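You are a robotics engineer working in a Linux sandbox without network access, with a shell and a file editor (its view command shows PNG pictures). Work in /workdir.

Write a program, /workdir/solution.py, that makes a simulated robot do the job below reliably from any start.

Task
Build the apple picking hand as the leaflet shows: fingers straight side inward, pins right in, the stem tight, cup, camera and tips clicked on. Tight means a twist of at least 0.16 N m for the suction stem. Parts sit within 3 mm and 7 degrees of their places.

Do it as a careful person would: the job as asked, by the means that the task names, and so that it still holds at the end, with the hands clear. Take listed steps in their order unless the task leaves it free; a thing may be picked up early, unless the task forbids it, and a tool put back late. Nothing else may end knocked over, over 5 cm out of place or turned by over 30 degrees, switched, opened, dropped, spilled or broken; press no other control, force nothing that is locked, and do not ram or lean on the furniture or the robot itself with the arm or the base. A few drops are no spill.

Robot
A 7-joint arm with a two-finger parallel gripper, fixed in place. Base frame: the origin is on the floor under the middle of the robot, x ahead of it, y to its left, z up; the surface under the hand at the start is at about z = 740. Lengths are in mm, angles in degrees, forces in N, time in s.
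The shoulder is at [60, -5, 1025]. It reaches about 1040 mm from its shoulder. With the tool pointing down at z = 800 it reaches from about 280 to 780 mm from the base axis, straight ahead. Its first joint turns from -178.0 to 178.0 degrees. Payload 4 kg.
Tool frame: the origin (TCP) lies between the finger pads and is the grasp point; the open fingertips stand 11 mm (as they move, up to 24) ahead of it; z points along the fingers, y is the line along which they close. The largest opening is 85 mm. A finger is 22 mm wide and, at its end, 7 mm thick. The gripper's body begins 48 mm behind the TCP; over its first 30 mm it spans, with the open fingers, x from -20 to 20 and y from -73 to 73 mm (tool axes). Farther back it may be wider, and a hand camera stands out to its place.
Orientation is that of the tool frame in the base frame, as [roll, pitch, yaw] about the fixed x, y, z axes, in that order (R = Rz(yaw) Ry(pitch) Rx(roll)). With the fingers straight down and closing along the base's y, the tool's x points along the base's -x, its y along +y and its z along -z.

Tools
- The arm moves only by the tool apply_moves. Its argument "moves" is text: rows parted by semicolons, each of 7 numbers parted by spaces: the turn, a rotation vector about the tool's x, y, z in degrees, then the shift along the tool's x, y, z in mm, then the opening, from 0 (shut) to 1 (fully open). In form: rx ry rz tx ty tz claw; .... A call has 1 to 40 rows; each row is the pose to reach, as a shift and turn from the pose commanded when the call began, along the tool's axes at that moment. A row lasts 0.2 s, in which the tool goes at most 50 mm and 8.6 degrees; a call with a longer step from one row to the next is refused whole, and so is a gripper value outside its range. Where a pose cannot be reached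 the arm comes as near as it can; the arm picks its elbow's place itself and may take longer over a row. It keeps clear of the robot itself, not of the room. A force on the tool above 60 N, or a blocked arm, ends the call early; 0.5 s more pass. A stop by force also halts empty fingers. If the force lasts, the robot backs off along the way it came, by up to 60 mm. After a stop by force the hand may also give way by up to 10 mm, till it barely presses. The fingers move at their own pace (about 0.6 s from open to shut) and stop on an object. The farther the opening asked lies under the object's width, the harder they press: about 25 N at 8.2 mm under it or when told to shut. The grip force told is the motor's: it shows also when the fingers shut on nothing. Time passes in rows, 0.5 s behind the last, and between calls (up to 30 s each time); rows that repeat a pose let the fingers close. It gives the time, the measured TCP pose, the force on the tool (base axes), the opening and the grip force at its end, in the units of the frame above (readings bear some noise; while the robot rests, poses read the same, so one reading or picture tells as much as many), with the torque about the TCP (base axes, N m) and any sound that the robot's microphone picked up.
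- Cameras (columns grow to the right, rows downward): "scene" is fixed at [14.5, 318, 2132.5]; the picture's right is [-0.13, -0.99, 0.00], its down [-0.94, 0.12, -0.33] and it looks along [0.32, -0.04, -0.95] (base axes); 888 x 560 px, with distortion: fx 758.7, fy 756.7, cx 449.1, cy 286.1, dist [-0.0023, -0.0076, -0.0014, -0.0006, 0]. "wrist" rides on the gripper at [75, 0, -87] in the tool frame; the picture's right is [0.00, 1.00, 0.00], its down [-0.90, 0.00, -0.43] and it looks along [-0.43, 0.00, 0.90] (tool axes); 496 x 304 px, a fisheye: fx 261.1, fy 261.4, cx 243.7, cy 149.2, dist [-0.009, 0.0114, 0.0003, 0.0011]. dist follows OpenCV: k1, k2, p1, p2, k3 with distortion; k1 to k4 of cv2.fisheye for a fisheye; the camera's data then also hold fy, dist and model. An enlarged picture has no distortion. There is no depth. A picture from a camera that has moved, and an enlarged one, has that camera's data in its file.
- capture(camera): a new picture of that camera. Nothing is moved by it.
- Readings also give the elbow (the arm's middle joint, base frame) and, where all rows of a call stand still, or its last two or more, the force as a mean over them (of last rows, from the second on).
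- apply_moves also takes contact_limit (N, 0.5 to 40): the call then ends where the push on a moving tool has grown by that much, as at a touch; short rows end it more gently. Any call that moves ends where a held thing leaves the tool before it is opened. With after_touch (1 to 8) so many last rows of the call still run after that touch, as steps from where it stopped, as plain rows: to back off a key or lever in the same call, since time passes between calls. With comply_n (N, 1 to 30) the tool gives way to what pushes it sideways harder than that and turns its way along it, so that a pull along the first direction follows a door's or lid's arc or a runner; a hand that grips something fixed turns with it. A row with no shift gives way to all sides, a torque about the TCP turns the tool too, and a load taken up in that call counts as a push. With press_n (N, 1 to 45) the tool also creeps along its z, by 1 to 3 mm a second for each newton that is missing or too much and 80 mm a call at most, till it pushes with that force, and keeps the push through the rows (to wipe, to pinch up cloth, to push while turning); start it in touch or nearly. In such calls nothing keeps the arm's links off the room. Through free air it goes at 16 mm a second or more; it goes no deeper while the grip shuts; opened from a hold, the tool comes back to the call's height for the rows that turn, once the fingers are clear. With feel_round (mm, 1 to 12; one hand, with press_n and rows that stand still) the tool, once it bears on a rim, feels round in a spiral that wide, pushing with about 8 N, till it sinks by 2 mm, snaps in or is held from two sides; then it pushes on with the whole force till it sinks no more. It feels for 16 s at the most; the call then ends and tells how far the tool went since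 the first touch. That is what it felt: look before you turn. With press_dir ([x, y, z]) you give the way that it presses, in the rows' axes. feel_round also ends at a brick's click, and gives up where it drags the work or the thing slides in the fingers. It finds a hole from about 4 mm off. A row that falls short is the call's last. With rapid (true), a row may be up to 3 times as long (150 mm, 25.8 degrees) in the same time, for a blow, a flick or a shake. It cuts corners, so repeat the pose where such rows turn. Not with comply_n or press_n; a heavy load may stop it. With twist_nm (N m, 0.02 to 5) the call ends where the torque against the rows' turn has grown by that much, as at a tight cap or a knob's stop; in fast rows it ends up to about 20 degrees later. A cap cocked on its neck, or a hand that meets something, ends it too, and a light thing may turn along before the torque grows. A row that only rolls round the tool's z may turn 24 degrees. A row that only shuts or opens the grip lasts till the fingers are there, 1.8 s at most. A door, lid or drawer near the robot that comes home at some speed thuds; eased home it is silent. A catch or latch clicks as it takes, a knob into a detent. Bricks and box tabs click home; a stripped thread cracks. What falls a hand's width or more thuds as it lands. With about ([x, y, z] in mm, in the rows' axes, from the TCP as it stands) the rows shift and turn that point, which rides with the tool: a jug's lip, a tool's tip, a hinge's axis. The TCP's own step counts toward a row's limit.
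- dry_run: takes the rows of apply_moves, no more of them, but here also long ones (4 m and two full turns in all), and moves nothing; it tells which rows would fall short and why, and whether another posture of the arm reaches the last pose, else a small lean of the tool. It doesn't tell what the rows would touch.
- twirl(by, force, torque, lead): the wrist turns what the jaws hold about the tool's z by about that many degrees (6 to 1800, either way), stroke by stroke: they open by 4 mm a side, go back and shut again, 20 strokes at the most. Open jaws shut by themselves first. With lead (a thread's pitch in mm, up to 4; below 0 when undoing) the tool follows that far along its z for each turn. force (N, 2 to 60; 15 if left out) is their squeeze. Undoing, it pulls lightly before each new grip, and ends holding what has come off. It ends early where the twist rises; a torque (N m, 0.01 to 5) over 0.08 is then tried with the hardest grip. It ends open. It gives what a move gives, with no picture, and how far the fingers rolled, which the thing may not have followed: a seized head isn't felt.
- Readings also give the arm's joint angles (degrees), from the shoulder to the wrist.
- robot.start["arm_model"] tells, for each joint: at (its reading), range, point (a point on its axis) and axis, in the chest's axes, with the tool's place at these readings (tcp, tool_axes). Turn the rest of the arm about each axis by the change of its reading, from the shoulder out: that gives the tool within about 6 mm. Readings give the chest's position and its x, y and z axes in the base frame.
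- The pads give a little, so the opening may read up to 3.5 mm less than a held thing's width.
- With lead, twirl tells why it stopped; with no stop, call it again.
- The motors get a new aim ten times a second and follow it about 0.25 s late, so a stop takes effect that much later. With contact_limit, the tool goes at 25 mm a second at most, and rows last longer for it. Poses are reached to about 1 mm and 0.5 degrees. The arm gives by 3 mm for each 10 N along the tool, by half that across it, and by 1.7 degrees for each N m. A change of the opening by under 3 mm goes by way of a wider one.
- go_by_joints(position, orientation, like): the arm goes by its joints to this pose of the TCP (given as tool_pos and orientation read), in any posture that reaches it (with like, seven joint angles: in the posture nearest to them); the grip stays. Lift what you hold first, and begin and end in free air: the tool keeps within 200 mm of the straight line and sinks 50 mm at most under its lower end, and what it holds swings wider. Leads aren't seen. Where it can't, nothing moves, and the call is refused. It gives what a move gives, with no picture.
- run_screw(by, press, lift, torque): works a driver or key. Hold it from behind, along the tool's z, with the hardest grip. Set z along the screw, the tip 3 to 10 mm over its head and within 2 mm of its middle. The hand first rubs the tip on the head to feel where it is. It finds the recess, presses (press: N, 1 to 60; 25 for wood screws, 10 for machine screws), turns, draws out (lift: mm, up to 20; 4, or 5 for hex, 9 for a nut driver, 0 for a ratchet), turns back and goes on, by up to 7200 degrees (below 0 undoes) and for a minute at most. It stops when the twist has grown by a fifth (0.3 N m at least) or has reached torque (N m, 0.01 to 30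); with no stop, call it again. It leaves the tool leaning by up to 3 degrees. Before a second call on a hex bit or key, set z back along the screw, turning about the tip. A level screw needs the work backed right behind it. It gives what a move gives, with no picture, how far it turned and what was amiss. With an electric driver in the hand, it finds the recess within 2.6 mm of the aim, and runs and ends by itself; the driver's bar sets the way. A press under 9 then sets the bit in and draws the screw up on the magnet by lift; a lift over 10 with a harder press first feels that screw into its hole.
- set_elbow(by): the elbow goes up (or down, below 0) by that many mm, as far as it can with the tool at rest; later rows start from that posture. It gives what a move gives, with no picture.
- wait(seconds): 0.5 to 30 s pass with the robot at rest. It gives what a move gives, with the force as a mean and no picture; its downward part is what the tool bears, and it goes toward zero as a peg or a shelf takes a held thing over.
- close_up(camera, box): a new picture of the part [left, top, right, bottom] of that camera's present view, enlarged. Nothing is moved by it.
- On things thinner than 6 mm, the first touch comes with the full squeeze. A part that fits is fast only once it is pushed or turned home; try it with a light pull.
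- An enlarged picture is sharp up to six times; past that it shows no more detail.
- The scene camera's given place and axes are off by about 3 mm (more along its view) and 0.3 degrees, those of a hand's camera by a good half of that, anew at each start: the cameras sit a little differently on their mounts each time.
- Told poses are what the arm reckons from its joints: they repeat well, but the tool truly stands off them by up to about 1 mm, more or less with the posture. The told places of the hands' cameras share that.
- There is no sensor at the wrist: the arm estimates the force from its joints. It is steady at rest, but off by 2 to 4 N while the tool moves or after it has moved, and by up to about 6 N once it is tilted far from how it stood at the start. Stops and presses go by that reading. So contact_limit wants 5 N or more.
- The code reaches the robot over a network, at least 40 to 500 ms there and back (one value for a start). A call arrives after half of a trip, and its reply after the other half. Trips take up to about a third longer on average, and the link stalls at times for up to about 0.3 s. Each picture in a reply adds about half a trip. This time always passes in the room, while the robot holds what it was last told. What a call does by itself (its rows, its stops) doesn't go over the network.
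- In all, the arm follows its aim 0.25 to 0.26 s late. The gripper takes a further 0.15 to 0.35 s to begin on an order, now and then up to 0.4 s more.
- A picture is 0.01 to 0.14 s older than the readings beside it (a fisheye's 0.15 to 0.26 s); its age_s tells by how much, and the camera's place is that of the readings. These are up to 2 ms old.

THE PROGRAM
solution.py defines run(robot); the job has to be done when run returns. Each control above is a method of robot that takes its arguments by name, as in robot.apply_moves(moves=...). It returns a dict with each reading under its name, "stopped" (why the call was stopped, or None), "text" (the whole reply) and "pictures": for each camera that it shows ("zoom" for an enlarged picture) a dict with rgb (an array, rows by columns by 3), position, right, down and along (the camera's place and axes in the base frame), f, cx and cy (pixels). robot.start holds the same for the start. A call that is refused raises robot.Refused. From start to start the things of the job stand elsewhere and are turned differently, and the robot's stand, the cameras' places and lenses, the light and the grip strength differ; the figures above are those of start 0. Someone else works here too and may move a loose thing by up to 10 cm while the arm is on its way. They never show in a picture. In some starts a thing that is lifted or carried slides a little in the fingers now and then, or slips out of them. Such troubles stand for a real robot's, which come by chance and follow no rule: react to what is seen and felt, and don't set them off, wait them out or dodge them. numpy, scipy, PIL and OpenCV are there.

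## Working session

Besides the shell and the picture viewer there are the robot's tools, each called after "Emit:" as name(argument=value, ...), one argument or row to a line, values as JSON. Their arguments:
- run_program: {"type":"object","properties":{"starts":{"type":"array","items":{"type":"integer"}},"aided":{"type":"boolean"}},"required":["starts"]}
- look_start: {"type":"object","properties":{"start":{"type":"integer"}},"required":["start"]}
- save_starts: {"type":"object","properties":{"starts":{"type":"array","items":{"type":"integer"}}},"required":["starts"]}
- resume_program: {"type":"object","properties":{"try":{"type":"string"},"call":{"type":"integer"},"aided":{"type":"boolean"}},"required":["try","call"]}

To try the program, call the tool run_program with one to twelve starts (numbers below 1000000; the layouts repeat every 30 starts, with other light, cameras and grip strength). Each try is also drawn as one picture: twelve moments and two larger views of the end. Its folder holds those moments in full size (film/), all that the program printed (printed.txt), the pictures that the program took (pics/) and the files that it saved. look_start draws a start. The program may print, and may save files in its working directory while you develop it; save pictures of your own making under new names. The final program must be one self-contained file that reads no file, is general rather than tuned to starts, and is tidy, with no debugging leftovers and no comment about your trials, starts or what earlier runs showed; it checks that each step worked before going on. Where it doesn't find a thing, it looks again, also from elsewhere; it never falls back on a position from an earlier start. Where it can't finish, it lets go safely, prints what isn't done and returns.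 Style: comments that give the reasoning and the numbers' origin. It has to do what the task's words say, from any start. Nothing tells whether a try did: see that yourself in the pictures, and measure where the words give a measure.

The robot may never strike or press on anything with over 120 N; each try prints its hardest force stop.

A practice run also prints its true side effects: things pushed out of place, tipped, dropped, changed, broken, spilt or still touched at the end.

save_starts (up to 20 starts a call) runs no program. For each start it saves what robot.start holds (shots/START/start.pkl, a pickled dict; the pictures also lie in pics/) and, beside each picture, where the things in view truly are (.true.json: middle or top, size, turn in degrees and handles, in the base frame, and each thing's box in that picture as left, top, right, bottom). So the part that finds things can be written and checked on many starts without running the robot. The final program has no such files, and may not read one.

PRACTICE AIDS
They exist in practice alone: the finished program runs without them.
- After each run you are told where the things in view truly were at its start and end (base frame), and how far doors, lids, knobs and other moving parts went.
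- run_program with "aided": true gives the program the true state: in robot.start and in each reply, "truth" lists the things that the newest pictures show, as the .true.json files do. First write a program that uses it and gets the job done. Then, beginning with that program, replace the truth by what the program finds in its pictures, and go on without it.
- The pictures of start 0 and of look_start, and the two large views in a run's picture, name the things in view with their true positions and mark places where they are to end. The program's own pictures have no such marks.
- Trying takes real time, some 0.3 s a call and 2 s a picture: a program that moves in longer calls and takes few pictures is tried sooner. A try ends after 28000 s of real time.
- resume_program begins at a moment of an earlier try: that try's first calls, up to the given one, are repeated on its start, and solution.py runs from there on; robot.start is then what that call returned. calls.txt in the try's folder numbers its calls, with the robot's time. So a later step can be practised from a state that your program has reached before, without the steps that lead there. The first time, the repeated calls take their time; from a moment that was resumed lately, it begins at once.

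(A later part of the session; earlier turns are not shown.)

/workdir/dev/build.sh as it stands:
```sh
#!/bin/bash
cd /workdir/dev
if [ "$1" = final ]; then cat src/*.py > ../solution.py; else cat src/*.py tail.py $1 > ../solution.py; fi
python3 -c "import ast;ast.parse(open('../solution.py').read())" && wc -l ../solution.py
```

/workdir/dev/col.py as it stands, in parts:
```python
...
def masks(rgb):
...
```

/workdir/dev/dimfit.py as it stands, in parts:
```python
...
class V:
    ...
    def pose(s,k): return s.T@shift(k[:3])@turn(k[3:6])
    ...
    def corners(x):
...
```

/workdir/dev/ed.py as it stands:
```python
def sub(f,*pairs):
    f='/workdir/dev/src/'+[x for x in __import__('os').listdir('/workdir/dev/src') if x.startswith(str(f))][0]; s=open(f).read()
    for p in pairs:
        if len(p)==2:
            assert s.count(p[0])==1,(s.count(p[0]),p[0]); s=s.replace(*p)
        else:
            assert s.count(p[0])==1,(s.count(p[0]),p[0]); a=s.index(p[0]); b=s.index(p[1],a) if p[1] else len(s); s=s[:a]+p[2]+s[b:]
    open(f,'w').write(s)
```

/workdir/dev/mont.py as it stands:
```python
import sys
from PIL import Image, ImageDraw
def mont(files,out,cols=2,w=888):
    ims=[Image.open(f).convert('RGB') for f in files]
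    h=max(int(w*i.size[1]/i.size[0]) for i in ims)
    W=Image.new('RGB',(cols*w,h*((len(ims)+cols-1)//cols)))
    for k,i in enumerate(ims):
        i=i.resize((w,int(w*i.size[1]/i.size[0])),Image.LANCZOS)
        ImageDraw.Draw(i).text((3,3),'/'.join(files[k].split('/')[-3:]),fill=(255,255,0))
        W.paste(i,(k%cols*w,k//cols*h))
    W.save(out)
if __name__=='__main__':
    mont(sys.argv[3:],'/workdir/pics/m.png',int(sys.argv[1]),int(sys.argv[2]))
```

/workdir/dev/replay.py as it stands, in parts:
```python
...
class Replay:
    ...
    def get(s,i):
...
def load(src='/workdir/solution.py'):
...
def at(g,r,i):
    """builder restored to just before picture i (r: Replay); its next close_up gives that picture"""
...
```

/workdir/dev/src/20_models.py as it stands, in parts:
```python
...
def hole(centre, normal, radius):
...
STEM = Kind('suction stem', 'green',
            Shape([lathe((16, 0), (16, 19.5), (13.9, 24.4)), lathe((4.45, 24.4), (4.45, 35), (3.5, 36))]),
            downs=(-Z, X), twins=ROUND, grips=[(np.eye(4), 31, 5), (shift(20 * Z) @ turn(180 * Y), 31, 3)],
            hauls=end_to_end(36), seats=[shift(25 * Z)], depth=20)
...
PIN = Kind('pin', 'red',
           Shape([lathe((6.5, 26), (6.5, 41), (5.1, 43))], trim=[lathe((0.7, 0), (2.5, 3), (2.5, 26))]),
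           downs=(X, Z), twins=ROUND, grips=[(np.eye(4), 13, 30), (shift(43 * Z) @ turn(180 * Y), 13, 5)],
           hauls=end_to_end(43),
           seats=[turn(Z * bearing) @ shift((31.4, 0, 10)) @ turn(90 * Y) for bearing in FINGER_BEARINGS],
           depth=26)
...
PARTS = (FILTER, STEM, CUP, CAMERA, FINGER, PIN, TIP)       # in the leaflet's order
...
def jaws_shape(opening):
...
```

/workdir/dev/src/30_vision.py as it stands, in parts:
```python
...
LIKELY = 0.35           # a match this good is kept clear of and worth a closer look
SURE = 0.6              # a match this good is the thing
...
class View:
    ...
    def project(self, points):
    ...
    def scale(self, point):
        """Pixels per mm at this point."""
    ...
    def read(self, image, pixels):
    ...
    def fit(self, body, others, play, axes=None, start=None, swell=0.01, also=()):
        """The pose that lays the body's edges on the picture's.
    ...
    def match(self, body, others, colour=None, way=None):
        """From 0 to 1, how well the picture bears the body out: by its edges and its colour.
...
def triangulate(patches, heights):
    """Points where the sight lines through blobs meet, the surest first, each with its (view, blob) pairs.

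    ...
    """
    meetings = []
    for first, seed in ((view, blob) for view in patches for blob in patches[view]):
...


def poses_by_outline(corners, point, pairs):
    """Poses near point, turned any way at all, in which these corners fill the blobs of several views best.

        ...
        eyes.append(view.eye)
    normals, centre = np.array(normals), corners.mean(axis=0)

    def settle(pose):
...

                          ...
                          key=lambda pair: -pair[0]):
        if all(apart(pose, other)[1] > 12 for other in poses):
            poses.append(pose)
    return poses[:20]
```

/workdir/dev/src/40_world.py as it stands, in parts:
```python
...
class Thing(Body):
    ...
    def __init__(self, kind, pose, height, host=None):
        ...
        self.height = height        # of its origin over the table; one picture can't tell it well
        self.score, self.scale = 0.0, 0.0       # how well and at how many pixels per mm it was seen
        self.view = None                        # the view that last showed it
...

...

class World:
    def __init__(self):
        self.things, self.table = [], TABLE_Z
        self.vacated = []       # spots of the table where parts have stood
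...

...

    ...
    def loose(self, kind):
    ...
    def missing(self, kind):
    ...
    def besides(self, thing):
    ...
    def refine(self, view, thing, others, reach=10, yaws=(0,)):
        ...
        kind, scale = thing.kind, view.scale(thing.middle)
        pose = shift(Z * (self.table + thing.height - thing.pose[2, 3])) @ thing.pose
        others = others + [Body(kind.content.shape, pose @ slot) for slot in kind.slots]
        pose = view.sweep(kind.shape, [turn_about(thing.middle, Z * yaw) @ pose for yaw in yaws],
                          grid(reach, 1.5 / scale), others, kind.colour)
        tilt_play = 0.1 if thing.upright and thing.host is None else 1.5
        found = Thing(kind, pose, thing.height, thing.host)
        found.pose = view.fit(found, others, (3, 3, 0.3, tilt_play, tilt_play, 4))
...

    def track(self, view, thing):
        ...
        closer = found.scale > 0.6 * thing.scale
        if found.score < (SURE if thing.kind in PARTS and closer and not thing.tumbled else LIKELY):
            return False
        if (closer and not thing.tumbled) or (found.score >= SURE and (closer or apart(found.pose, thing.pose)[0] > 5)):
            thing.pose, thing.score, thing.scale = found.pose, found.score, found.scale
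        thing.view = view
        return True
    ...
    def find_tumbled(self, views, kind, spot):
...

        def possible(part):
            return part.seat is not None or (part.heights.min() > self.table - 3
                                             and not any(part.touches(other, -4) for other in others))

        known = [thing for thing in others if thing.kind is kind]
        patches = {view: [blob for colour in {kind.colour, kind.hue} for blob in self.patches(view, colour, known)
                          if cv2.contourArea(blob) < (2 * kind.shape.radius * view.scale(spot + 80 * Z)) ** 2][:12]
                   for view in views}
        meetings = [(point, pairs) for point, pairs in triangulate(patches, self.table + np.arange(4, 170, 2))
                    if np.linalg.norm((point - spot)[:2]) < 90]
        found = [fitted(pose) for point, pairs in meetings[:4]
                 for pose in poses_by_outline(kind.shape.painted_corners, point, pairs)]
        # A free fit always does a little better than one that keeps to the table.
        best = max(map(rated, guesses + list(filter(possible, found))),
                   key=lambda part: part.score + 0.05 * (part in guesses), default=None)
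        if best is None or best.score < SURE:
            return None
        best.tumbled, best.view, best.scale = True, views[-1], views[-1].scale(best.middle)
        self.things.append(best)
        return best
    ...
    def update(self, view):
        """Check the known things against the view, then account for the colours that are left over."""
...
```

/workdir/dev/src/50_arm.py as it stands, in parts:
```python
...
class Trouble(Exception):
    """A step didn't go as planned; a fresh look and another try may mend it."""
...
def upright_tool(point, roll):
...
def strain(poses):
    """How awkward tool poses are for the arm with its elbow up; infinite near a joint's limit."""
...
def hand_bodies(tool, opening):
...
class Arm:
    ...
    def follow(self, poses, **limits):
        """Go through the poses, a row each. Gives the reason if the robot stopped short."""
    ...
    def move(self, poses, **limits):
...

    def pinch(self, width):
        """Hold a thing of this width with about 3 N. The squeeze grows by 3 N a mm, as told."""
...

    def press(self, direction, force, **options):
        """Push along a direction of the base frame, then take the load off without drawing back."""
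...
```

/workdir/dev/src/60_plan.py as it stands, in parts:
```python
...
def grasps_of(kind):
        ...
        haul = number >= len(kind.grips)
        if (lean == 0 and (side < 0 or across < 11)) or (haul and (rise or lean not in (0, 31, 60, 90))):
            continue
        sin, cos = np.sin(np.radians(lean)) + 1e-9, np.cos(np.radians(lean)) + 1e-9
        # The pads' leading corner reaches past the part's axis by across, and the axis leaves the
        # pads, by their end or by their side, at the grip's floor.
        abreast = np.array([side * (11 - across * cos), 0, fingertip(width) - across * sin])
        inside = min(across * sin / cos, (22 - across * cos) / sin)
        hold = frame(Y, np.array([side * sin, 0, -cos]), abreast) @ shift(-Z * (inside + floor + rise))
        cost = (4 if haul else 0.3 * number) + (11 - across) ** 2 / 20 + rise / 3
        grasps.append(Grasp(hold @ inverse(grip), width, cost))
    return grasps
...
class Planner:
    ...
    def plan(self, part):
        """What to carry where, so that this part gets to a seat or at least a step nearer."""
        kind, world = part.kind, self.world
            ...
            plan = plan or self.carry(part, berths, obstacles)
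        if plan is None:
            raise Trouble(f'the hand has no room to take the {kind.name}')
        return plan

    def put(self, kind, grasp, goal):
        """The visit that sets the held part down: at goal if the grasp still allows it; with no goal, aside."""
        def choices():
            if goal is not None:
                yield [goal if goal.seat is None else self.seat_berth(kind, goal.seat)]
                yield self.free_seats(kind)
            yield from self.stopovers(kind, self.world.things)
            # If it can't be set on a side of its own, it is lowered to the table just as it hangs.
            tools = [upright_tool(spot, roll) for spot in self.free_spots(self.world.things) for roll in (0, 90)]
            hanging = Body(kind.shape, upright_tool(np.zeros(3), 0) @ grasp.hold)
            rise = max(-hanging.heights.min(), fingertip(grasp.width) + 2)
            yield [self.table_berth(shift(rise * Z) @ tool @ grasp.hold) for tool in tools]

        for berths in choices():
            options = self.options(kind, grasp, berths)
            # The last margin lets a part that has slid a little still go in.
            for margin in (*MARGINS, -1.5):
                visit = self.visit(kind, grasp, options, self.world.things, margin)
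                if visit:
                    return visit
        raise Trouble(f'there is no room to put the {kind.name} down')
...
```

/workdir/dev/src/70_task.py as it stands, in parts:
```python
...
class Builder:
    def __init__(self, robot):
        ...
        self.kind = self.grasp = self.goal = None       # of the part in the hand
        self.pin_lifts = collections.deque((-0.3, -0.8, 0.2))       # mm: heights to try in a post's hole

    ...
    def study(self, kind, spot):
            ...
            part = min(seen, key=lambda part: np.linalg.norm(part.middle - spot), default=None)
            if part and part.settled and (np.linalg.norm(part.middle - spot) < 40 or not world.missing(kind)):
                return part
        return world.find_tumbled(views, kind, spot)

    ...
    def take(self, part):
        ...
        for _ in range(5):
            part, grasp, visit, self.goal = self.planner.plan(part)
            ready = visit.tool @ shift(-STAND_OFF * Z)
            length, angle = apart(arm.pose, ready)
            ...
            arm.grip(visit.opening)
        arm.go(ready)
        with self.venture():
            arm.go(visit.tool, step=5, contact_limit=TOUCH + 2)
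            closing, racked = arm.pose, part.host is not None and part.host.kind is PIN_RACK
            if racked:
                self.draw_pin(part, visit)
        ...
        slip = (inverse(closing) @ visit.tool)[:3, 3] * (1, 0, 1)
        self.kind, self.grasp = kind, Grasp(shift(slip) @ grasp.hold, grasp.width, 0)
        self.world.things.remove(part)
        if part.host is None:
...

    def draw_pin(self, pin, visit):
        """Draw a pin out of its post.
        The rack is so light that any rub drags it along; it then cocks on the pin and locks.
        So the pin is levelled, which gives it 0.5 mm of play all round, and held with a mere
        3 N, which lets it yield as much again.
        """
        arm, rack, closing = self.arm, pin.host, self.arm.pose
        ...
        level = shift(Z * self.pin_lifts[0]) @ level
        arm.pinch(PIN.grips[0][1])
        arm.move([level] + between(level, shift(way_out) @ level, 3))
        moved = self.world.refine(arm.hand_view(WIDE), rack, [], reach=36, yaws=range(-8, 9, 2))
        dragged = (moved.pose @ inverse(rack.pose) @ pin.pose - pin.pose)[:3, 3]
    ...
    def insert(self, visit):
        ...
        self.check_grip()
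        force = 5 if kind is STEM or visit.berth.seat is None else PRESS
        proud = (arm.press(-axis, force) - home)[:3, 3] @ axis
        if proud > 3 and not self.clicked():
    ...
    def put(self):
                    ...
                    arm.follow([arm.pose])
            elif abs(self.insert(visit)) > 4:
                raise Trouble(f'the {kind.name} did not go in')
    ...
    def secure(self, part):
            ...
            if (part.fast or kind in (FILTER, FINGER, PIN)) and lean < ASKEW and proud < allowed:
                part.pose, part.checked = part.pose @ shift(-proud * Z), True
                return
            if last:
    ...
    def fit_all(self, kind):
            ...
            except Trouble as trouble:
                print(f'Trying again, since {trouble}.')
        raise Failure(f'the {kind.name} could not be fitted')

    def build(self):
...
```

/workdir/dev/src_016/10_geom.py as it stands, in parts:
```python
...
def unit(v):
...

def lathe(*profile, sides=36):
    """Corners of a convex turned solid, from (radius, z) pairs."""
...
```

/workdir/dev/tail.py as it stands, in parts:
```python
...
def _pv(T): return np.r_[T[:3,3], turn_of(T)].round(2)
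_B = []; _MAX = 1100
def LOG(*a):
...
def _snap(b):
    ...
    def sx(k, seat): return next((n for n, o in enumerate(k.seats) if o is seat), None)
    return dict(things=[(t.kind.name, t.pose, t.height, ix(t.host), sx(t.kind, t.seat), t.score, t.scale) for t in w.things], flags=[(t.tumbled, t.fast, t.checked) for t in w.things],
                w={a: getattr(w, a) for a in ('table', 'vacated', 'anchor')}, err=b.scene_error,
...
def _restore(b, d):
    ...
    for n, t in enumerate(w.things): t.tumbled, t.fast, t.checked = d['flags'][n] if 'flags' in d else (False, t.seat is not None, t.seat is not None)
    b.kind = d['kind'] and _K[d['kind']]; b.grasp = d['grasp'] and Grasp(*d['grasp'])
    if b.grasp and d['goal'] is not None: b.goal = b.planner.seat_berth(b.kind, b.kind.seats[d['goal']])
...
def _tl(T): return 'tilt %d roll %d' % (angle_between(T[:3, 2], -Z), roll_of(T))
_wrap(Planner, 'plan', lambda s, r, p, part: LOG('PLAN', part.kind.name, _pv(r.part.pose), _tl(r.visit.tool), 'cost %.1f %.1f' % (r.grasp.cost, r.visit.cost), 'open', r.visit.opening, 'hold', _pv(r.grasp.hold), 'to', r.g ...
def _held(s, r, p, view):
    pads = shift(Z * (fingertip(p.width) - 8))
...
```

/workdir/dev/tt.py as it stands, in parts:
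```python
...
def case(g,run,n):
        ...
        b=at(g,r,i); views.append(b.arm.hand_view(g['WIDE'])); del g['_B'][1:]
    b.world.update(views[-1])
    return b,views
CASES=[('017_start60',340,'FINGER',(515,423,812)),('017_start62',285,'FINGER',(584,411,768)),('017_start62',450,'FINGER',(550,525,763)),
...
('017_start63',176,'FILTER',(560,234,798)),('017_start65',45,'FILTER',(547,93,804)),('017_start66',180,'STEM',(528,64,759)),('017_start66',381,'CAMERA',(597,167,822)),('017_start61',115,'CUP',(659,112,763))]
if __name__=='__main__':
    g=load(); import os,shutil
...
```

```bash
cd /workdir/dev; W=130 ./lg.sh 017_start61 384 406; W=130 ./lg.sh 015_start9 1 999 | grep -B6 -A4 "DRAW \[ 0.36"
```

```text
 384 pic wrist 104
UPDATE rack:0.85 pin:0.93 pin:0.98 pin:0.96 lder:0.70 | n 18
PLAN pin [728.45 1.32 773.62 0.25 -95.77 0.29] tilt 5 roll 0 cost 0.0 0.1 open 29 hold [ 41. 0. 14.84 -0. -90. -0. ] to palm
 385 mv{2} t 1101.7 [681.4 1.2 834.1] F [-1.2 -0.4 -0.1] w 28.7/0 
 386 mv{12 cl: 9.0} t 1105.2 [686.4 0.7 783.9] F [-1.0 -0.4 -0.8] w 28.7/0 
 387 mv{2} t 1107.0 [686.5 0.8 784.2] F [-1.0 -0.6 -0.6] w 12.8/2 
 388 mv{16} t 1111.1 [647.4 1.1 786.5] F [0.6 0.2 0.6] w 11.6/0 
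 389 pic wrist 104
DRAW [-0.12 0.26 -0.21] 0.74
 390 mv{2} t 1115.1 [647.4 1.0 786.3] F [0.2 0.3 0.6] w 4.8/35 
 391 mv{2} t 1117.0 [647.4 1.0 786.4] F [0.1 0.3 0.4] w 28.7/0 
 392 mv{9} t 1119.8 [681.3 1.4 834.6] F [-0.2 -0.9 0.1] w 28.7/0 
SAY Trying again since the jaws did not close on the pin.
 393 mv{7} t 1122.1 [706.9 1.0 908.5] F [-1.7 -0.5 0.2] w 28.7/0 
 394 mv{2} t 1123.9 [707.0 1.1 908.7] F [-1.7 -0.4 0.2] w 60.0/0 
 395 pic wrist 104
UPDATE rack:0.85 pin:0.94 pin:0.96 lder:0.70 pin:0.64 | n 18
PLAN pin [728.44 51.67 773.64 -0.23 -96.28 -0.23] tilt 6 roll -5 cost 0.0 0.2 open 29 hold [ 41. 0. 14.84 -0. -90. -0. ] to palm
 396 mv{2} t 1127.4 [707.0 1.1 908.7] F [-1.8 -0.4 0.3] w 28.7/0 
 397 mv{8} t 1130.0 [680.2 52.4 834.5] F [0.3 -0.2 0.7] w 28.7/0 
 398 pic wrist 104
UPDATE rack:0.86 pin:0.98 pin:0.99 | n 17
PLAN pin [728.3 51.48 773.55 0.22 -96.22 0.19] tilt 6 roll -4 cost 0.0 0.1 open 29 hold [ 41. 0. 14.84 -0. -90. -0. ] to palm
 399 mv{2} t 1132.8 [680.1 50.9 833.2] F [0.1 -0.4 0.5] w 28.7/0 
 400 mv{11 cl: 9.0} t 1136.0 [685.5 51.1 783.3] F [0.0 -0.3 -0.6] w 28.7/0 
 401 mv{2} t 1137.7 [686.3 51.1 784.1] F [-0.1 -0.4 -1.2] w 12.8/2 
 402 mv{2} t 1140.1 [686.3 51.3 784.0] F [0.3 -0.6 -0.7] w 12.8/38 
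 403 mv{2} t 1141.5 [686.3 51.3 784.0] F [0.3 -0.5 -0.7] w 12.8/38 
 404 mv{16} t 1145.7 [647.7 51.7 786.7] F [-0.1 -1.2 -0.5] w 12.8/37 
 405 pic wrist 104
DRAW [-0.66 -0. 0.05] 0.71
 406 mv{2} t 1151.0 [647.7 51.6 786.5] F [-0.5 -1.4 -0.2] w 12.8/38 
PUT pin tilt 0 roll -22 at [576.83 210.11 814.92] open 29 palm
FAULT pin [585. 149. 852.]
PLAN pin [713.5 49.26 774.6 -3.56 -93.69 -3.28] tilt 13 roll -9 cost 2.3 0.3 open 29 hold [ 47.44 0. 24.98 -0. -100. -0. ] to palm
 218 mv{2} t 524.1 [649.9 54.5 836.4] F [-0.5 0.9 -0.6] w 28.8 
 219 mv{12 cl: 9.0} t 527.3 [662.1 53.3 787.0] F [-1.7 -0.2 -0.2] w 28.8 
 220 mv{2} t 528.8 [662.1 53.3 787.2] F [-1.7 0.1 0.1] w 12.8 
 221 mv{16} t 532.7 [623.3 56.0 789.0] F [-0.4 1.0 -0.7] w 12.1 
 222 pic wrist 104
DRAW [ 0.36 -0.43 0.08] 0.46
 223 mv{2} t 537.2 [623.3 55.8 788.9] F [-0.8 0.8 -0.7] w 0.0 
 224 mv{2} t 538.9 [623.3 55.8 788.9] F [-0.9 0.8 -0.8] w 28.8 
 225 mv{8} t 541.2 [650.1 53.8 836.6] F [-0.5 0.3 -1.3] w 28.8 
SAY Trying again since the jaws did not close on the pin.
```

```bash
cd /workdir/dev; for s in 62 66 67 60; do echo == $s; awk '/^  /{n=$1; if (match($0,/ t [0-9.]+/)) t=substr($0,RSTART+3,RLENGTH-3)} /^FAULT air/{print "F",t} /^PLAN air/{s=$0; sub(/.*filter \[ */,"",s); split(s,a," "); printf "%s:(%d,%d) ", t, a[1],a[2]} /^SAY.*close on the air/{printf "MISS "}' ../runs/017_start$s/log.txt | cut -c1-620; echo; done; W=140 ./lg.sh 017_start64 366 399 | grep -v "UPDATE\|pic "; W=140 ./lg.sh 017_start61 512 532 | grep "PLAN\|HELD\|PUT\|cl:\|press"
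```

```text
== 62
17.1:(662,267) 26.9:(662,266) F 35.0
48.0:(657,322) 53.9:(658,323) 82.3:(481,450) 91.1:(480,452) 94.8:(480,452) 108.0:(481,451) MISS 124.2:(479,457) 130.8:(479,458) MISS 145.8:(473,470) 152.2:(472,471) MISS 

== 66
22.7:(417,193) 27.1:(417,193) F 35.2
47.5:(458,200) 57.0:(458,199) 83.3:(480,-48) 89.4:(479,-47) MISS 109.0:(477,-41) 118.1:(476,-40) MISS 138.3:(472,-27) 147.7:(471,-26) MISS 162.6:(460,-21) 168.9:(459,-20) MISS 184.1:(466,-32) 195.4:(467,-32) MISS 217.5:(472,-39) 229.1:(472,-38) 232.8:(472,-38) 245.7:(473,-39) 257.6:(472,-38) MISS 273.0:(476,-45) 279.0:(476,-44) 291.4:(476,-45) 

== 67
40.3:(660,-18) 46.2:(661,-18) F 56.7
69.1:(648,-31) 75.5:(648,-30) 104.1:(579,-74) 110.3:(579,-74) 141.2:(528,42) 153.8:(529,42) MISS 169.2:(527,36) 175.5:(527,34) 188.6:(527,34) MISS 210.0:(582,31) 216.0:(582,30) 247.7:(542,29) 259.9:(543,28) MISS 275.4:(546,19) 281.3:(546,16) MISS 296.9:(576,-55) 307.3:(575,-55) 

== 60
15.3:(491,-91) 19.9:(491,-91) F 29.1
56.5:(571,196) 62.0:(570,197) 87.0:(399,242) 110.0:(388,145) 117.3:(389,144) 130.5:(388,142) 

 366 mv{2} t 1023.2 [576.2 207.1 934.0] F [-1.4 0.3 -0.1] w 28.9/0 
 367 mv{15} t 1027.1 [544.9 210.7 813.8] F [-1.3 -0.8 0.0] w 28.9/0 
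PLAN pin [ 614.42 205.82 749.81 113.22 -36.33 -102.92] tilt 26 roll 157 cost 2.1 2.9 open 29 hold [-30.35 0. 36.1 0. 110. 0. ] to None
 369 mv{2} t 1031.4 [549.7 212.7 814.0] F [-2.3 -0.6 0.2] w 28.9/0 
 370 mv{12 cl: 9.0} t 1034.5 [571.7 208.0 769.0] F [-0.6 -0.6 -0.1] w 28.9/0 
 371 mv{2} t 1036.1 [571.7 207.9 769.1] F [-0.5 -0.2 -0.1] w 12.7/26 
 372 mv{7} t 1038.3 [536.9 203.0 772.3] F [0.3 -1.5 -0.4] w 12.7/26 
 373 mv{6} t 1040.2 [537.1 203.2 799.2] F [-0.3 -1.2 -0.1] w 12.7/26 
PUT pin tilt 20 roll 94 at [468.87 133.31 771.57] open 29 None
 374 mv{20} t 1045.0 [469.1 133.3 811.8] F [-2.0 -1.5 -0.2] w 12.7/26 
 375 mv{1} t 1046.0 [469.0 132.9 812.2] F [-2.2 -1.3 0.2] w 12.7/26 
HELD pin moved [ 0.15 0.05 0.05 -0.05 -0.09 -0.03] foot [0.13 0.07 0. ] match 0.56
PALM False [649.26 210.76 790.74 -0. 0. 0.2 ] seen 0.00 match 0.00
PUT pin tilt 19 roll 94 at [468.9 133.15 771.68] open 29 None
 377 mv{2} t 1047.6 [469.0 133.4 801.4] F [-1.4 -1.2 0.5] w 12.7/26 
 378 mv{11 cl: 7.0} t 1050.6 [468.7 132.8 771.8] F [-1.5 -0.5 -1.0] w 12.7/26 
 379 mv{2} t 1052.1 [468.7 132.9 771.9] F [-1.3 -0.4 -0.9] w 28.9/0 
 380 mv{6} t 1054.1 [462.6 149.3 818.8] F [-1.7 -0.7 -0.8] w 28.9/0 
 381 mv{8} t 1056.5 [476.9 115.8 909.2] F [-0.7 0.3 -0.5] w 28.9/0 
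 382 mv{2} t 1058.0 [476.9 115.9 909.1] F [-1.0 0.2 -0.6] w 59.5/0 
PLAN pin [483.05 98.65 745.17 -86.06 56.59 86.08] tilt 9 roll 93 cost 4.4 0.3 open 29 hold [-47.44 0. 31.58 0. 100. 0. ] to palm
 384 mv{2} t 1061.6 [476.9 115.9 909.1] F [-0.7 0.3 -0.5] w 28.9/0 
 385 mv{8} t 1064.0 [459.1 154.5 816.9] F [-1.6 -0.5 -1.0] w 28.9/0 
PLAN pin [484. 98.64 745.07 -86.25 56.05 86.67] tilt 9 roll 93 cost 4.4 0.1 open 29 hold [-47.44 0. 31.58 0. 100. 0. ] to palm
 387 mv{2} t 1066.8 [459.2 154.1 817.7] F [-1.8 -0.8 -1.6] w 28.9/0 
 388 mv{12 cl: 9.0} t 1070.0 [462.7 145.8 768.3] F [-1.8 0.2 0.7] w 28.9/0 
 389 mv{2} t 1071.6 [462.7 145.9 768.5] F [-1.6 0.0 0.5] w 12.3/26 
 390 mv{7} t 1073.7 [462.6 146.5 798.3] F [-1.4 -1.0 -1.0] w 12.3/26 
PUT pin tilt 9 roll -72 at [691.14 138.8 823.71] open 29 palm
 391 mv{20} t 1078.7 [589.1 133.2 906.4] F [-1.8 -0.3 -0.6] w 12.3/26 
 392 mv{20} t 1083.4 [716.2 95.5 824.1] F [-1.7 0.0 -0.5] w 12.0/26 
HELD pin moved [ 0.04 -0.06 0.02 0.07 -0.36 0.21] foot [-0.04 -0.25 -0.28] match 0.87
PALM False [649.26 210.76 790.74 -0. 0. 0.2 ] seen 0.09 match 0.88
PUT pin tilt 9 roll -71 at [691.03 138.91 823.75] open 29 palm
 394 mv{2} t 1086.8 [711.1 104.3 824.2] F [-1.6 -0.7 -0.2] w 12.0/26 
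 395 mv{5 cl: 9.0} t 1088.5 [705.5 114.9 823.9] F [-1.3 -2.0 0.1] w 12.0/26 
 396 mv{13 cl: 7.0} t 1091.9 [691.1 138.5 824.1] F [0.1 -1.8 -0.4] w 12.0/26 
 397 mv{8 press_n: 14.0} t 1094.3 [688.7 143.1 830.0] F [4.4 -8.1 6.4] w 0.0/16 
 398 mv{2} t 1095.5 [688.8 143.1 830.0] F [2.9 -7.7 4.5] w 0.0/16 
INSERT pin -4.79 []
 399 mv{7} t 1097.0 [695.6 136.6 828.5] F [-2.6 0.9 3.4] w 0.0/21 stopped in row 4: the held thing left the tool; the commanded pose is now 
SAY Trying again since the pin did not go in.
PLAN pin [607.7 -1.06 745.07 73.96 66.03 -74.11] tilt 9 roll -90 cost 4.4 0.5 open 29 hold [-47.44 0. 31.58 0. 100. 0. ] to palm
PLAN pin [608.52 -1.74 744.97 74.77 65.2 -75.14] tilt 9 roll -92 cost 4.4 0.2 open 29 hold [-47.44 0. 31.58 0. 100. 0. ] to palm
 521 mv{12 cl: 9.0} t 1435.6 [601.7 -53.0 768.0] F [0.1 -1.1 -0.1] w 28.7/0 
PUT pin tilt 31 roll 32 at [681.64 288.48 820.3 ] open 29 palm
HELD pin moved [-0.2 0.05 -0.09 -0.03 -0.74 -0.05] foot [-0.37 0.09 -0.7 ] match 0.76
PUT pin tilt 31 roll 32 at [681.53 287.34 820.2 ] open 29 palm
 528 mv{5 cl: 9.0} t 1453.9 [696.1 311.7 820.8] F [0.5 -0.2 1.5] w 12.4/38 
 529 mv{13 cl: 7.0} t 1457.4 [681.8 287.5 820.2] F [1.4 0.8 0.5] w 12.4/38 
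 530 mv{8 press_n: 14.0} t 1460.1 [676.8 284.0 825.4] F [-0.4 3.7 6.6] w 0.0/28 
```

```bash
cd /workdir/dev; W=150 ./lg.sh 017_start66 24 156 | grep -A1 "^PLAN\|^PUT\|cl: 9\|HELD" | grep "^PLAN\|^PUT\|HELD\|w [0-9.]*/[1-9]" | awk '/^PLAN/{p=$0;next} {if(p)print p; p=""; print}' | sed 's/ F \[[^]]*\]//' | head -30;  W=150 ./lg.sh 017_start62 84 90 | grep -v "mv{"
```

```text
PLAN air filter [ 458.21 199.78 745.46 121.29 12.46 -120.89] tilt 0 roll -15 cost 2.1 0.0 open 28 hold [ 28. 0. 21.35 -0. -90. -0. ] to None
 35 mv{2} t 63.9 [430.7 194.6 766.1] w 12.1/20 
PUT air filter tilt 0 roll 83 at [471.18 -74.76 769.27] open 28 None
 37 mv{20} t 70.4 [471.4 -74.5 808.9] w 12.1/21 
HELD air filter moved [-0.36 0.08 -0.11 -0.03 0.52 0.18] foot [-0.34 0.17 -0.36] match 0.99
PUT air filter tilt 0 roll 83 at [471.25 -74.24 769.16] open 28 None
 39 mv{2} t 73.1 [471.6 -73.5 799.2] w 12.1/20 
PLAN air filter [479.88 -47.45 745.43 81.34 60.64 -81.3 ] tilt 50 roll 85 cost 4.4 4.9 open 28 hold [ 10.3 0. 44.23 -0. -140. -0. ] to palm
 51 mv{2} t 95.9 [468.1 -86.3 766.1] w 0.0/17 
PLAN air filter [476.44 -40.56 745.41 70.49 68.58 -70.45] tilt 50 roll 99 cost 4.4 4.6 open 28 hold [ 10.3 0. 44.23 -0. -140. -0. ] to palm
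 65 mv{2} t 124.9 [475.2 -81.4 765.3] w 0.0/16 
PLAN air filter [471.44 -26.49 745.39 59.56 75.1 -59.49] tilt 50 roll 112 cost 4.4 4.6 open 28 hold [ 10.3 0. 44.23 -0. -140. -0. ] to palm
 79 mv{2} t 154.0 [481.0 -66.2 765.4] w 0.0/16 
PLAN air filter [459.89 -20.7 745.42 55.47 77.16 -55.42] tilt 50 roll 116 cost 4.4 4.7 open 28 hold [ 10.3 0. 44.23 -0. -140. -0. ] to palm
 90 mv{2} t 175.2 [473.0 -58.9 766.0] w 0.0/16 
PLAN air filter [ 467.38 -32.47 745.45 -101.09 41.45 101.13] tilt 58 roll -44 cost 4.4 10.1 open 28 hold [ 6.61 0. 46.42 -0. -149. -0. ] to palm
 102 mv{2} t 201.9 [436.2 -2.3 763.7] w 0.0/16 
PLAN air filter [472.19 -38.75 745.32 -99.29 41.09 102.04] tilt 38 roll 136 cost 2.9 4.5 open 28 hold [-19.05 0. 41.27 0. 130. 0. ] to palm
 129 mv{2} t 264.6 [443.5 -10.2 766.2] w 0.0/16 
PLAN air filter [476.97 -45.7 745.45 -95.24 45.31 98.15] tilt 28 roll -48 cost 1.6 1.0 open 28 hold [ 21.32 0. 35.85 -0. -120. -0. ] to palm
 145 mv{2} t 297.5 [454.6 -18.1 766.7] w 11.5/20 
PUT air filter tilt 59 roll -90 at [555.63 140.43 846.53] open 28 palm
 147 mv{20} t 304.0 [555.3 138.1 923.5] w 11.5/20 
HELD air filter moved [-0.4 0.02 -0.59 -0.52 1.05 0.19] foot [-0.09 0.24 -0.98] match 0.74
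PUT air filter tilt 61 roll -90 at [555.24 140.48 845.47] open 28 palm
 150 mv{2} t 308.2 [554.8 140.3 867.5] w 11.5/20 
 151 mv{3 cl: 9.0} t 309.4 [554.6 140.2 861.7] w 11.5/19 
 152 mv{8 cl: 7.0} t 311.7 [555.3 140.7 846.2] w 11.5/20 
SAY Trying again since the jaws did not close on the air filter.
 88 pic wrist 104
UPDATE rack:0.71 nger:0.93 tip:1.00 tip:1.00 lter:1.00L | n 18
SAY Trying again since the hand has no room to take the air filter.
 90 pic wrist 104
UPDATE rack:0.78 nger:0.95 nger:0.80 nger:0.75 tip:1.00 lter:0.87L | n 18
SAY Trying again since the hand has no room to take the air filter.
```

```bash
cd /workdir/dev; cat > /tmp/e.py <<'EOF'
import sys; sys.path.insert(0,'/workdir/dev')
from ed import sub
sub(20,
("Shape([lathe((16, 0), (16, 19.5), (13.9, 24.4)), lathe((4.45, 24.4), (4.45, 35), (3.5, 36))]),",
 "Shape([lathe((16, 0), (16, 19.5), (13.9, 24.4)), lathe((4.45, 24.4), (4.45, 35), (3.5, 36))],\n                  marks=[hole(0 * Z, -Z, 11.5)]),"))
sub(30,
('def poses_by_outline(corners, point, pairs):\n    """Poses near point, turned any way at all, in which these corners fill the blobs of several views best.',
 'def poses_by_outline(kind, point, pairs):\n    """Poses near point, turned any way at all, in which a part fills the blobs of several views best.'),
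("    normals, centre = np.array(normals), corners.mean(axis=0)\n", "    normals, corners = np.array(normals), kind.shape.painted_corners\n    centre = corners.mean(axis=0)\n"),
("        if all(apart(pose, other)[1] > 12 for other in poses):\n",
 "        if all((angle_between(pose[:3, 2], other[:3, 2]) if kind.round else apart(pose, other)[1]) > 12\n               for other in poses):\n"))
sub(40,
("        self.score, self.scale = 0.0, 0.0 ", "        self.up = pose[2, :3]       # in its own frame; each fit sets out from this, lest the errors add up\n        self.score, self.scale = 0.0, 0.0 "),
("        pose = shift(Z * (self.table + thing.height - thing.pose[2, 3])) @ thing.pose\n",
 "        pose = turn_about(thing.middle, turn_onto(thing.pose[:3, :3] @ thing.up, Z)) @ thing.pose\n        pose[2, 3] = self.table + thing.height\n"),
("        tilt_play = 0.1 if thing.upright and thing.host is None else 1.5\n",
 "        steady = thing.upright if thing.host is None else kind is PIN\n        tilt_play = 0.1 if steady else 1.5\n"),
("poses_by_outline(kind.shape.painted_corners, point, pairs)", "poses_by_outline(kind, point, pairs)"))
sub(50, ("    def pinch(self", "    def press(self", ""))
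sub(60,
("        if (lean == 0 and (side < 0 or across < 11)) or (haul and (rise or lean not in (0, 31, 60, 90))):\n            continue\n",
 "        held = place(inverse(grip), kind.shape.corners)[:, 2].max() - floor - rise\n        if held < 5 or (lean, side, across) == (0, -1, 11) or (haul and (rise or lean not in (0, 31, 60, 90))):\n            continue\n        cost = (4 if haul else 0.3 * number) + (11 - across) ** 2 / 20 + rise / 3\n"),
("        # pads, by their end or by their side, at the grip's floor.\n",
 "        # pads, by their end or by their side, at the grip's floor. The corner is rounded by 5 mm.\n        across = max(across, 4.5 + 5 * (sin + cos - 1))\n"),
("        cost = (4 if haul else 0.3 * number) + (11 - across) ** 2 / 20 + rise / 3\n        grasps.append", "        grasps.append"))
sub(70,
("        So the pin is levelled, which gives it 0.5 mm of play all round, and held with a mere\n        3 N, which lets it yield as much again.\n",
 "        So the pin is levelled, which gives it 0.5 mm of play all round. Until only its point is\n        in, it is held with a mere 4 N, which lets it yield as much again.\n"),
("        arm.pinch(PIN.grips[0][1])\n        arm.move([level] + between(level, shift(way_out) @ level, 3))\n",
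 "        arm.grip(PIN.grips[0][1] - 1.5)\n        arm.move([level] + between(level, shift(22 * unit(way_out)) @ level, 3))\n        arm.opening = 0\n        arm.go(shift(way_out) @ level, step=3)\n"))
EOF
python3 /tmp/e.py
python3 - <<'EOF'
p='/workdir/dev/tail.py'; s=open(p).read()
s=s.replace("flags=[(t.tumbled, t.fast, t.checked) for t in w.things],","flags=[(t.tumbled, t.fast, t.checked) for t in w.things], ups=[t.up for t in w.things],")
s=s.replace("    b.kind = d['kind']","    for t, up in zip(w.things, d.get('ups', ())): t.up = up\n    b.kind = d['kind']")
open(p,'w').write(s)
p='/workdir/dev/tt.py'; s=open(p).read()
s=s.replace("    b.world.update(views[-1])\n","    b=at(g,r,min(i for i in r.zoom if i>n)); b.world.things=[t for t in b.world.things if not t.tumbled or t.seat is not None]\n")
open(p,'w').write(s)
EOF
./build.sh; cat > tn.py <<'EOF'
from tt import *
g=load()
for run,n,kind in [('017_start66',589,'PIN'),('017_start62',90,'FILTER'),('017_start62',628,'PIN'),('017_start60',28,'FILTER'),('017_start63',368,'FILTER'),('017_start65',55,'FILTER')]:
    r=Replay(run); b=at(g,r,min(i for i in r.zoom if i>=n)); del g['_B'][1:]; t=time.time()
    part=[p for p in b.world.loose(g[kind]) if p.host is None][0]
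    try: p=b.planner.plan(part); print(run,kind,part.middle.round(),'ok cost %.1f'%p.grasp.cost,p.grasp.width,g['_tl'](p.visit.tool),end='')
    except g['Trouble']: print(run,kind,part.middle.round(),part.pose[:3,2],'NO ROOM',end='')
    print(' %.0fs'%(time.time()-t),flush=True)
EOF
(python3 tt.py 0 5 6 9 11 12 13 > /tmp/a.txt; python3 tn.py) 2>&1; cat /tmp/a.txt
```

```text
2072 ../solution.py
017_start66 PIN [636.  25. 746.] [-0.26  0.97  0.01] NO ROOM 2s
017_start62 FILTER [562. 476. 745.] [ 0.35  0.94 -0.  ] NO ROOM 1s
017_start62 PIN [621. 144. 752.] [-0.5  -0.7   0.51] NO ROOM 3s
017_start60 FILTER [563. 209. 745.] [-0.54  0.84  0.  ] NO ROOM 1s
017_start63 FILTER [561. 237. 799.] [ 0.8  -0.27  0.54] NO ROOM 2s
017_start65 FILTER [547.  93. 804.] [ 0.01  0.01 -1.  ] NO ROOM 0s
0 017_start60 FINGER None 6s
5 017_start64 CAMERA None 2s
6 017_start62 PIN ('0.84', array([ 0., -0., -0.]), array([-0.64, -0.77,  0.01])) 2s
9 017_start63 FILTER ('0.75', array([-43., -74., -26.]), array([ 0.54, -0.08,  0.84])) 2s
11 017_start66 STEM ('0.70', array([-4., -2.,  7.]), array([-0.67, -0.74, -0.08])) 2s
12 017_start66 CAMERA ('0.72', array([-0.,  0.,  1.]), array([-0.06, -0.35, -0.93])) 7s
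13 017_start61 CUP ('0.90', array([-0.,  1.,  0.]), array([ 0.48,  0.  , -0.88])) 4s
```

```bash
cd /workdir/dev; R=../runs/017_start; python3 mont.py 4 450 ${R}66/v589_look.jpg ${R}62/v090_look.jpg ${R}60/v028_look.jpg ${R}65/v053_tum0.jpg
```

```text
(no output)
```

View /workdir/pics/m.png

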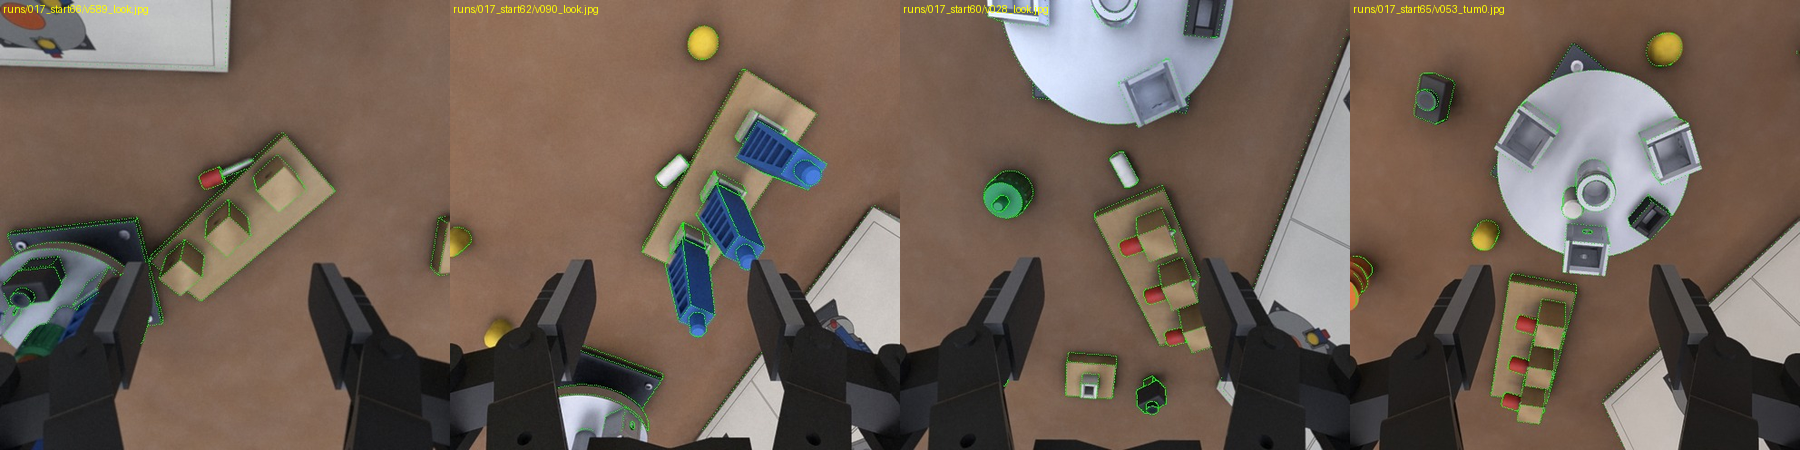

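```bash
cd /workdir/dev; cat > /tmp/e.py <<'EOF'
import sys; sys.path.insert(0,'/workdir/dev')
from ed import sub
sub(40,
("        def possible(part):", "        meetings = [",
'''        def possible(part):
            """One of its ends may stick in a socket, but not its middle."""
            return part.seat is not None or (part.heights.min() > self.table - 3 and all(
                other.shape.distance(place(inverse(other.pose), [part.middle]), 3) > 1 for other in others))

        def candidates(view, colour):
            known = [thing for thing in others if thing.kind is kind or colour == 'pale']
            largest = (2 * kind.shape.radius * view.scale(spot + 80 * Z)) ** 2
            return [blob for blob in self.patches(view, colour, known) if cv2.contourArea(blob) < largest][:8]

        patches = {view: [blob for colour in {kind.colour, kind.hue} for blob in candidates(view, colour)]
                   for view in views}
'''),
("part.score + 0.05 * (part in guesses)", "part.score + 0.08 * (part in guesses)"))
sub(60,
('''        """What to carry where, so that this part gets to a seat or at least a step nearer."""''',
 '''        """What to carry where, so that this part gets to a seat or at least a step nearer; else None."""'''),
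("""        if plan is None:
            raise Trouble(f'the hand has no room to take the {kind.name}')
        return plan
""", '''        return plan

    def rake(self, part):
        """A tool pose with the shut fingers on a hemmed-in part, and the shift that draws it toward the open."""
        obstacles = self.world.besides(part)
        top = outermost(place(part.pose, part.shape.painted_corners), Z)
        taken = np.vstack([place(thing.pose, thing.shape.probes) for thing in obstacles])
        taken = taken[taken[:, 2] > part.heights.min() + 3]
        for way in sorted(ring(30, 0, sides=24), key=lambda way: -np.linalg.norm((taken - top - way)[:, :2], axis=1).min()):
            if any(Body(part.shape, shift(share * way + 2 * Z) @ part.pose).touches(thing, -2)
                   for share in (0.3, 0.6, 1) for thing in obstacles):
                continue
            for tilt, roll in itertools.product((0, 25, 50), sorted(range(-150, 151, 30), key=abs)):
                tool = turn_about(top, tilt * np.cross(Z, unit(way))) @ upright_tool(top, roll)
                tool = shift(top - outermost(place(tool, jaws_shape(0).painted_corners), -Z) - RAKE_DEPTH * Z) @ tool
                poses = [shift(share * way + up * Z) @ tool @ shift(-back * Z) for share in (0, 0.5, 1)
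                         for back, up in ((0, 0), (STAND_OFF / 2, 0), (STAND_OFF, 0), (STAND_OFF, 40), (STAND_OFF, 90))]
                if np.isfinite(strain(np.array(poses[:3]))).all() and all(
                        self.clear(hand_bodies(pose, 0), obstacles, -RAKE_DEPTH) for pose in poses):
                    return tool, way
        raise Trouble(f'the hand has no room at the {part.kind.name}')
'''),
("LEANS = ", "RAKE_DEPTH = 2.0        # into a part's top: by the arm's give that makes about 6 N\nLEANS = "))
sub(10, ("def lathe(", '''def outermost(points, way):
    """The middle of those points that lie farthest along a direction, give or take 1 mm."""
    return points[points @ way > (points @ way).max() - 1].mean(axis=0)


def lathe('''))
sub(70,
("        self.pin_lifts =", "        self.wary = False       # whether the present part has given trouble, and so may lie anyhow\n        self.fumbles = 0        # grasps in a row that came to nothing\n        self.pin_lifts ="),
("            if part and part.settled and (np.linalg.norm(part.middle - spot) < 40 or not world.missing(kind)):\n                return part\n",
 "            if part and (part.settled if self.wary else part.score >= SURE):\n                if np.linalg.norm(part.middle - spot) < 40 or not world.missing(kind):\n                    return part\n"),
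("            part, grasp, visit, self.goal = self.planner.plan(part)\n",
'''            plan = self.planner.plan(part)
            if part.host is None and (plan is None or self.fumbles > 1):
                return self.rake(part)
            if plan is None:
                raise Trouble(f'the hand has no room to take the {kind.name}')
            part, grasp, visit, self.goal = plan
'''),
("        arm.go(ready)\n        with self.venture():\n", "        arm.go(ready)\n        self.fumbles += 1\n        part.doubt()\n        with self.venture():\n"),
("        self.kind, self.grasp = kind, Grasp(shift(slip) @ grasp.hold, grasp.width, 0)\n",
 "        self.kind, self.grasp, self.fumbles = kind, grasp._replace(hold=shift(slip) @ grasp.hold), 0\n"),
("    def draw_pin(self", '''    def rake(self, part):
        """Draw a part that the jaws can't get round toward the open, with the shut fingers' ends."""
        arm, self.fumbles = self.arm, 0
        part.doubt()
        tool, way = self.planner.rake(part)
        arm.grip(0)
        self.travel(tool @ shift(-STAND_OFF * Z))
        arm.follow(between(arm.aim, tool, 4), contact_limit=TOUCH)
        arm.follow(between(arm.aim, shift(way) @ arm.aim, 2), contact_limit=2 * TOUCH)      # slowly, lest it roll off
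        arm.go(arm.aim @ shift(-STAND_OFF * Z), step=10)
        self.wary = True

    def draw_pin(self'''),
("        force = 5 if kind is STEM or visit.berth.seat is None else PRESS\n",
 "        # A part that is held by its very end would spring out under the full force; a shove can follow.\n        force = 5 if kind is STEM or visit.berth.seat is None else PRESS if self.grasp.cost < 3 else TOUCH\n"),
("            elif abs(self.insert(visit)) > 4:", "            elif self.insert(visit) > 4:"),
("                part.pose, part.checked = part.pose @ shift(-proud * Z), True\n", "                part.pose, part.checked, self.wary = part.pose @ shift(-proud * Z), True, False\n"),
("                print(f'Trying again, since {trouble}.')\n", "                print(f'Trying again, since {trouble}.')\n                self.wary = True\n"))
sub(40, ("\n\nclass World:", '''
    def doubt(self):
        """After the hand has been at a loose part, it has to be found anew."""
        if self.seat is None:
            self.score, self.tumbled = LIKELY, False


class World:'''))
EOF
python3 /tmp/e.py
python3 - <<'EOF'
p='/workdir/dev/tail.py'; s=open(p).read()
s=s.replace("lambda s, r, p, part: LOG('PLAN'","lambda s, r, p, part: r and LOG('PLAN'")
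s=s.replace("def _held(","_wrap(Planner, 'rake', lambda s, r, p, part: LOG('RAKE', part.kind.name, part.middle.round(), _tl(r[0]), r[1].round()))\ndef _held(")
open(p,'w').write(s)
p='/workdir/dev/tn.py'; s=open(p).read()
s=s.replace("    try: p=b.planner.plan(part); print(run,kind,part.middle.round(),'ok cost %.1f'%p.grasp.cost,p.grasp.width,g['_tl'](p.visit.tool),end='')","    try: p=b.planner.rake(part); print(run,kind,part.middle.round(),g['_tl'](p[0]),p[1],end='')")
open(p,'w').write(s)
EOF
./build.sh; python3 tn.py; python3 tt.py 0 5 9 10 11 12; grep -h "^PLAN" ../runs/01[56]*/log.txt | sed 's/ \[.* cost / /' | awk '{k=$2; for(i=3;i<=NF;i++) if ($i ~ /^[0-9]/) {print k, $i; break}}' | sort | uniq -c | awk '$3>=2.4'
```

```text
2130 ../solution.py
017_start66 PIN [636.  25. 746.] tilt 0 roll 0 [21.21 21.21  0.  ] 0s
017_start62 FILTER [562. 476. 745.] tilt 0 roll -29 [-30.   0.   0.] 0s
017_start62 PIN [621. 144. 752.] [-0.5  -0.7   0.51] NO ROOM 0s
017_start60 FILTER [563. 209. 745.] tilt 0 roll 0 [-30.   0.   0.] 0s
017_start63 FILTER [561. 237. 799.] tilt 50 roll 59 [-28.98   7.76   0.  ] 0s
017_start65 FILTER [547.  93. 804.] tilt 49 roll -28 [-21.21 -21.21   0.  ] 0s
0 017_start60 FINGER None 6s
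5 017_start64 CAMERA None 2s
9 017_start63 FILTER ('0.66', array([ 2.,  2., -0.]), array([ 0.86, -0.5 , -0.03])) 2s
10 017_start65 FILTER ('0.82', array([ 0., -0., -0.]), array([-0.02,  0.01, -1.  ])) 2s
11 017_start66 STEM ('0.70', array([-4., -2.,  7.]), array([-0.67, -0.74, -0.08])) 3s
12 017_start66 CAMERA ('0.86', array([-1., -1., -4.]), array([0.05, 0.34, 0.94])) 8s
     11 finger 3.0
      4 pin 2.9
      2 pin 4.4
```

```bash
cd /workdir/dev; cat > /tmp/d.py <<'EOF'
import sys; sys.path.insert(0,'/workdir/dev')
from tt import *
g=load(); globals().update({k:v for k,v in g.items() if k not in('print','__name__')})
for k in (0,5):
    run,n,kind,true=CASES[k]; b,views=case(g,run,n); kind=g[kind]; w=b.world
    print([(round(float(t.score),2),t.middle.round()) for t in w.things if t.kind is kind])
    others=[t for t in w.things if t.score>=SURE or t.kind not in PARTS]; known=[t for t in others if t.kind is kind]
    patches={v:w.patches(v,kind.colour,known) for v in views}
    print([[int(cv2.contourArea(x)) for x in p][:5] for p in patches.values()])
    ms=triangulate(patches,w.table+np.arange(4,170,2)); print([(p.round(),len(q)) for p,q in ms][:4])
    if not ms: continue
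    point,pairs=ms[0]; out=[]
    for pose in poses_by_outline(kind,point,pairs):
        for _ in range(2): pose=views[0].fit(Body(kind.shape,pose),others,(3,3,3,15,15,15),also=views[1:])
        B=Body(kind.shape,pose); s=np.array([v.match(B,others,kind.colour) for v in views]); out.append((s.mean(),str((B.middle-true).round())+str(pose[:3,2])+str(s)+' %.1f'%(B.heights.min()-w.table)))
    for o in sorted(out)[::-1][:3]: print(o[1])
EOF
python3 /tmp/d.py
```

```text
[(0.75, array([522., 496., 804.]))]
[[8487], [8685], [6875]]
[(array([513., 440., 793.]), 3), (array([518., 442., 807.]), 3)]
[2. 6. 2.][0.01 0.67 0.74][0.55 0.36 0.35] 26.0
[0. 7. 1.][0.05 0.69 0.72][0.64 0.31 0.31] 26.3
[ 5.  9. -0.][0.02 0.69 0.72][0.43 0.28 0.41] 25.0
[]
[[933, 288], [895, 155], [843, 780]]
[(array([771., -35., 753.]), 3), (array([ 642., -128.,  743.]), 2)]
[ 4.  1. -0.][-0.92  0.27 -0.29][0.63 0.46 0.63] 0.7
[-1.  3. -1.][ 0.88 -0.32  0.35][0.55 0.42 0.6 ] 0.8
[-1.  3.  4.][-0.09 -0.49 -0.87][0.52 0.61 0.38] 2.9
```

```bash
cd /workdir/dev; cat > /tmp/e.py <<'EOF'
import sys; sys.path.insert(0,'/workdir/dev')
from ed import sub
sub(40,
("""not thing.tumbled else LIKELY):
            return False
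""", """not thing.tumbled else LIKELY):
            # In its rack it may merely be hidden by one of its like that has fallen against it.
            middle = place(thing.pose, thing.shape.painted_corners.mean(axis=0))
            return thing.host is not None and view.read(view.masks[thing.kind.colour], view.project(middle))
"""),
("        if best is None or best.score < SURE:\n            return None\n        best.tumbled, best.view, best.scale = True, views[-1], views[-1].scale(best.middle)\n",
 "        if best is None or best.score < 0.5:        # in three views at once, that is as good as SURE in one\n            return None\n        best.tumbled, best.score = True, max(best.score, SURE)\n        best.view, best.scale = views[-1], views[-1].scale(best.middle)\n"))
EOF
grep -c "merely be hidden" src/40_world.py || python3 /tmp/e.py; sed -i 's/_MAX = 1100/_MAX = 1500/' tail.py; sed -i 's/^_P = .*/_P = 0.4/' x_drop.py; ./build.sh x_drop.py
```

```text
0
2172 ../solution.py
```

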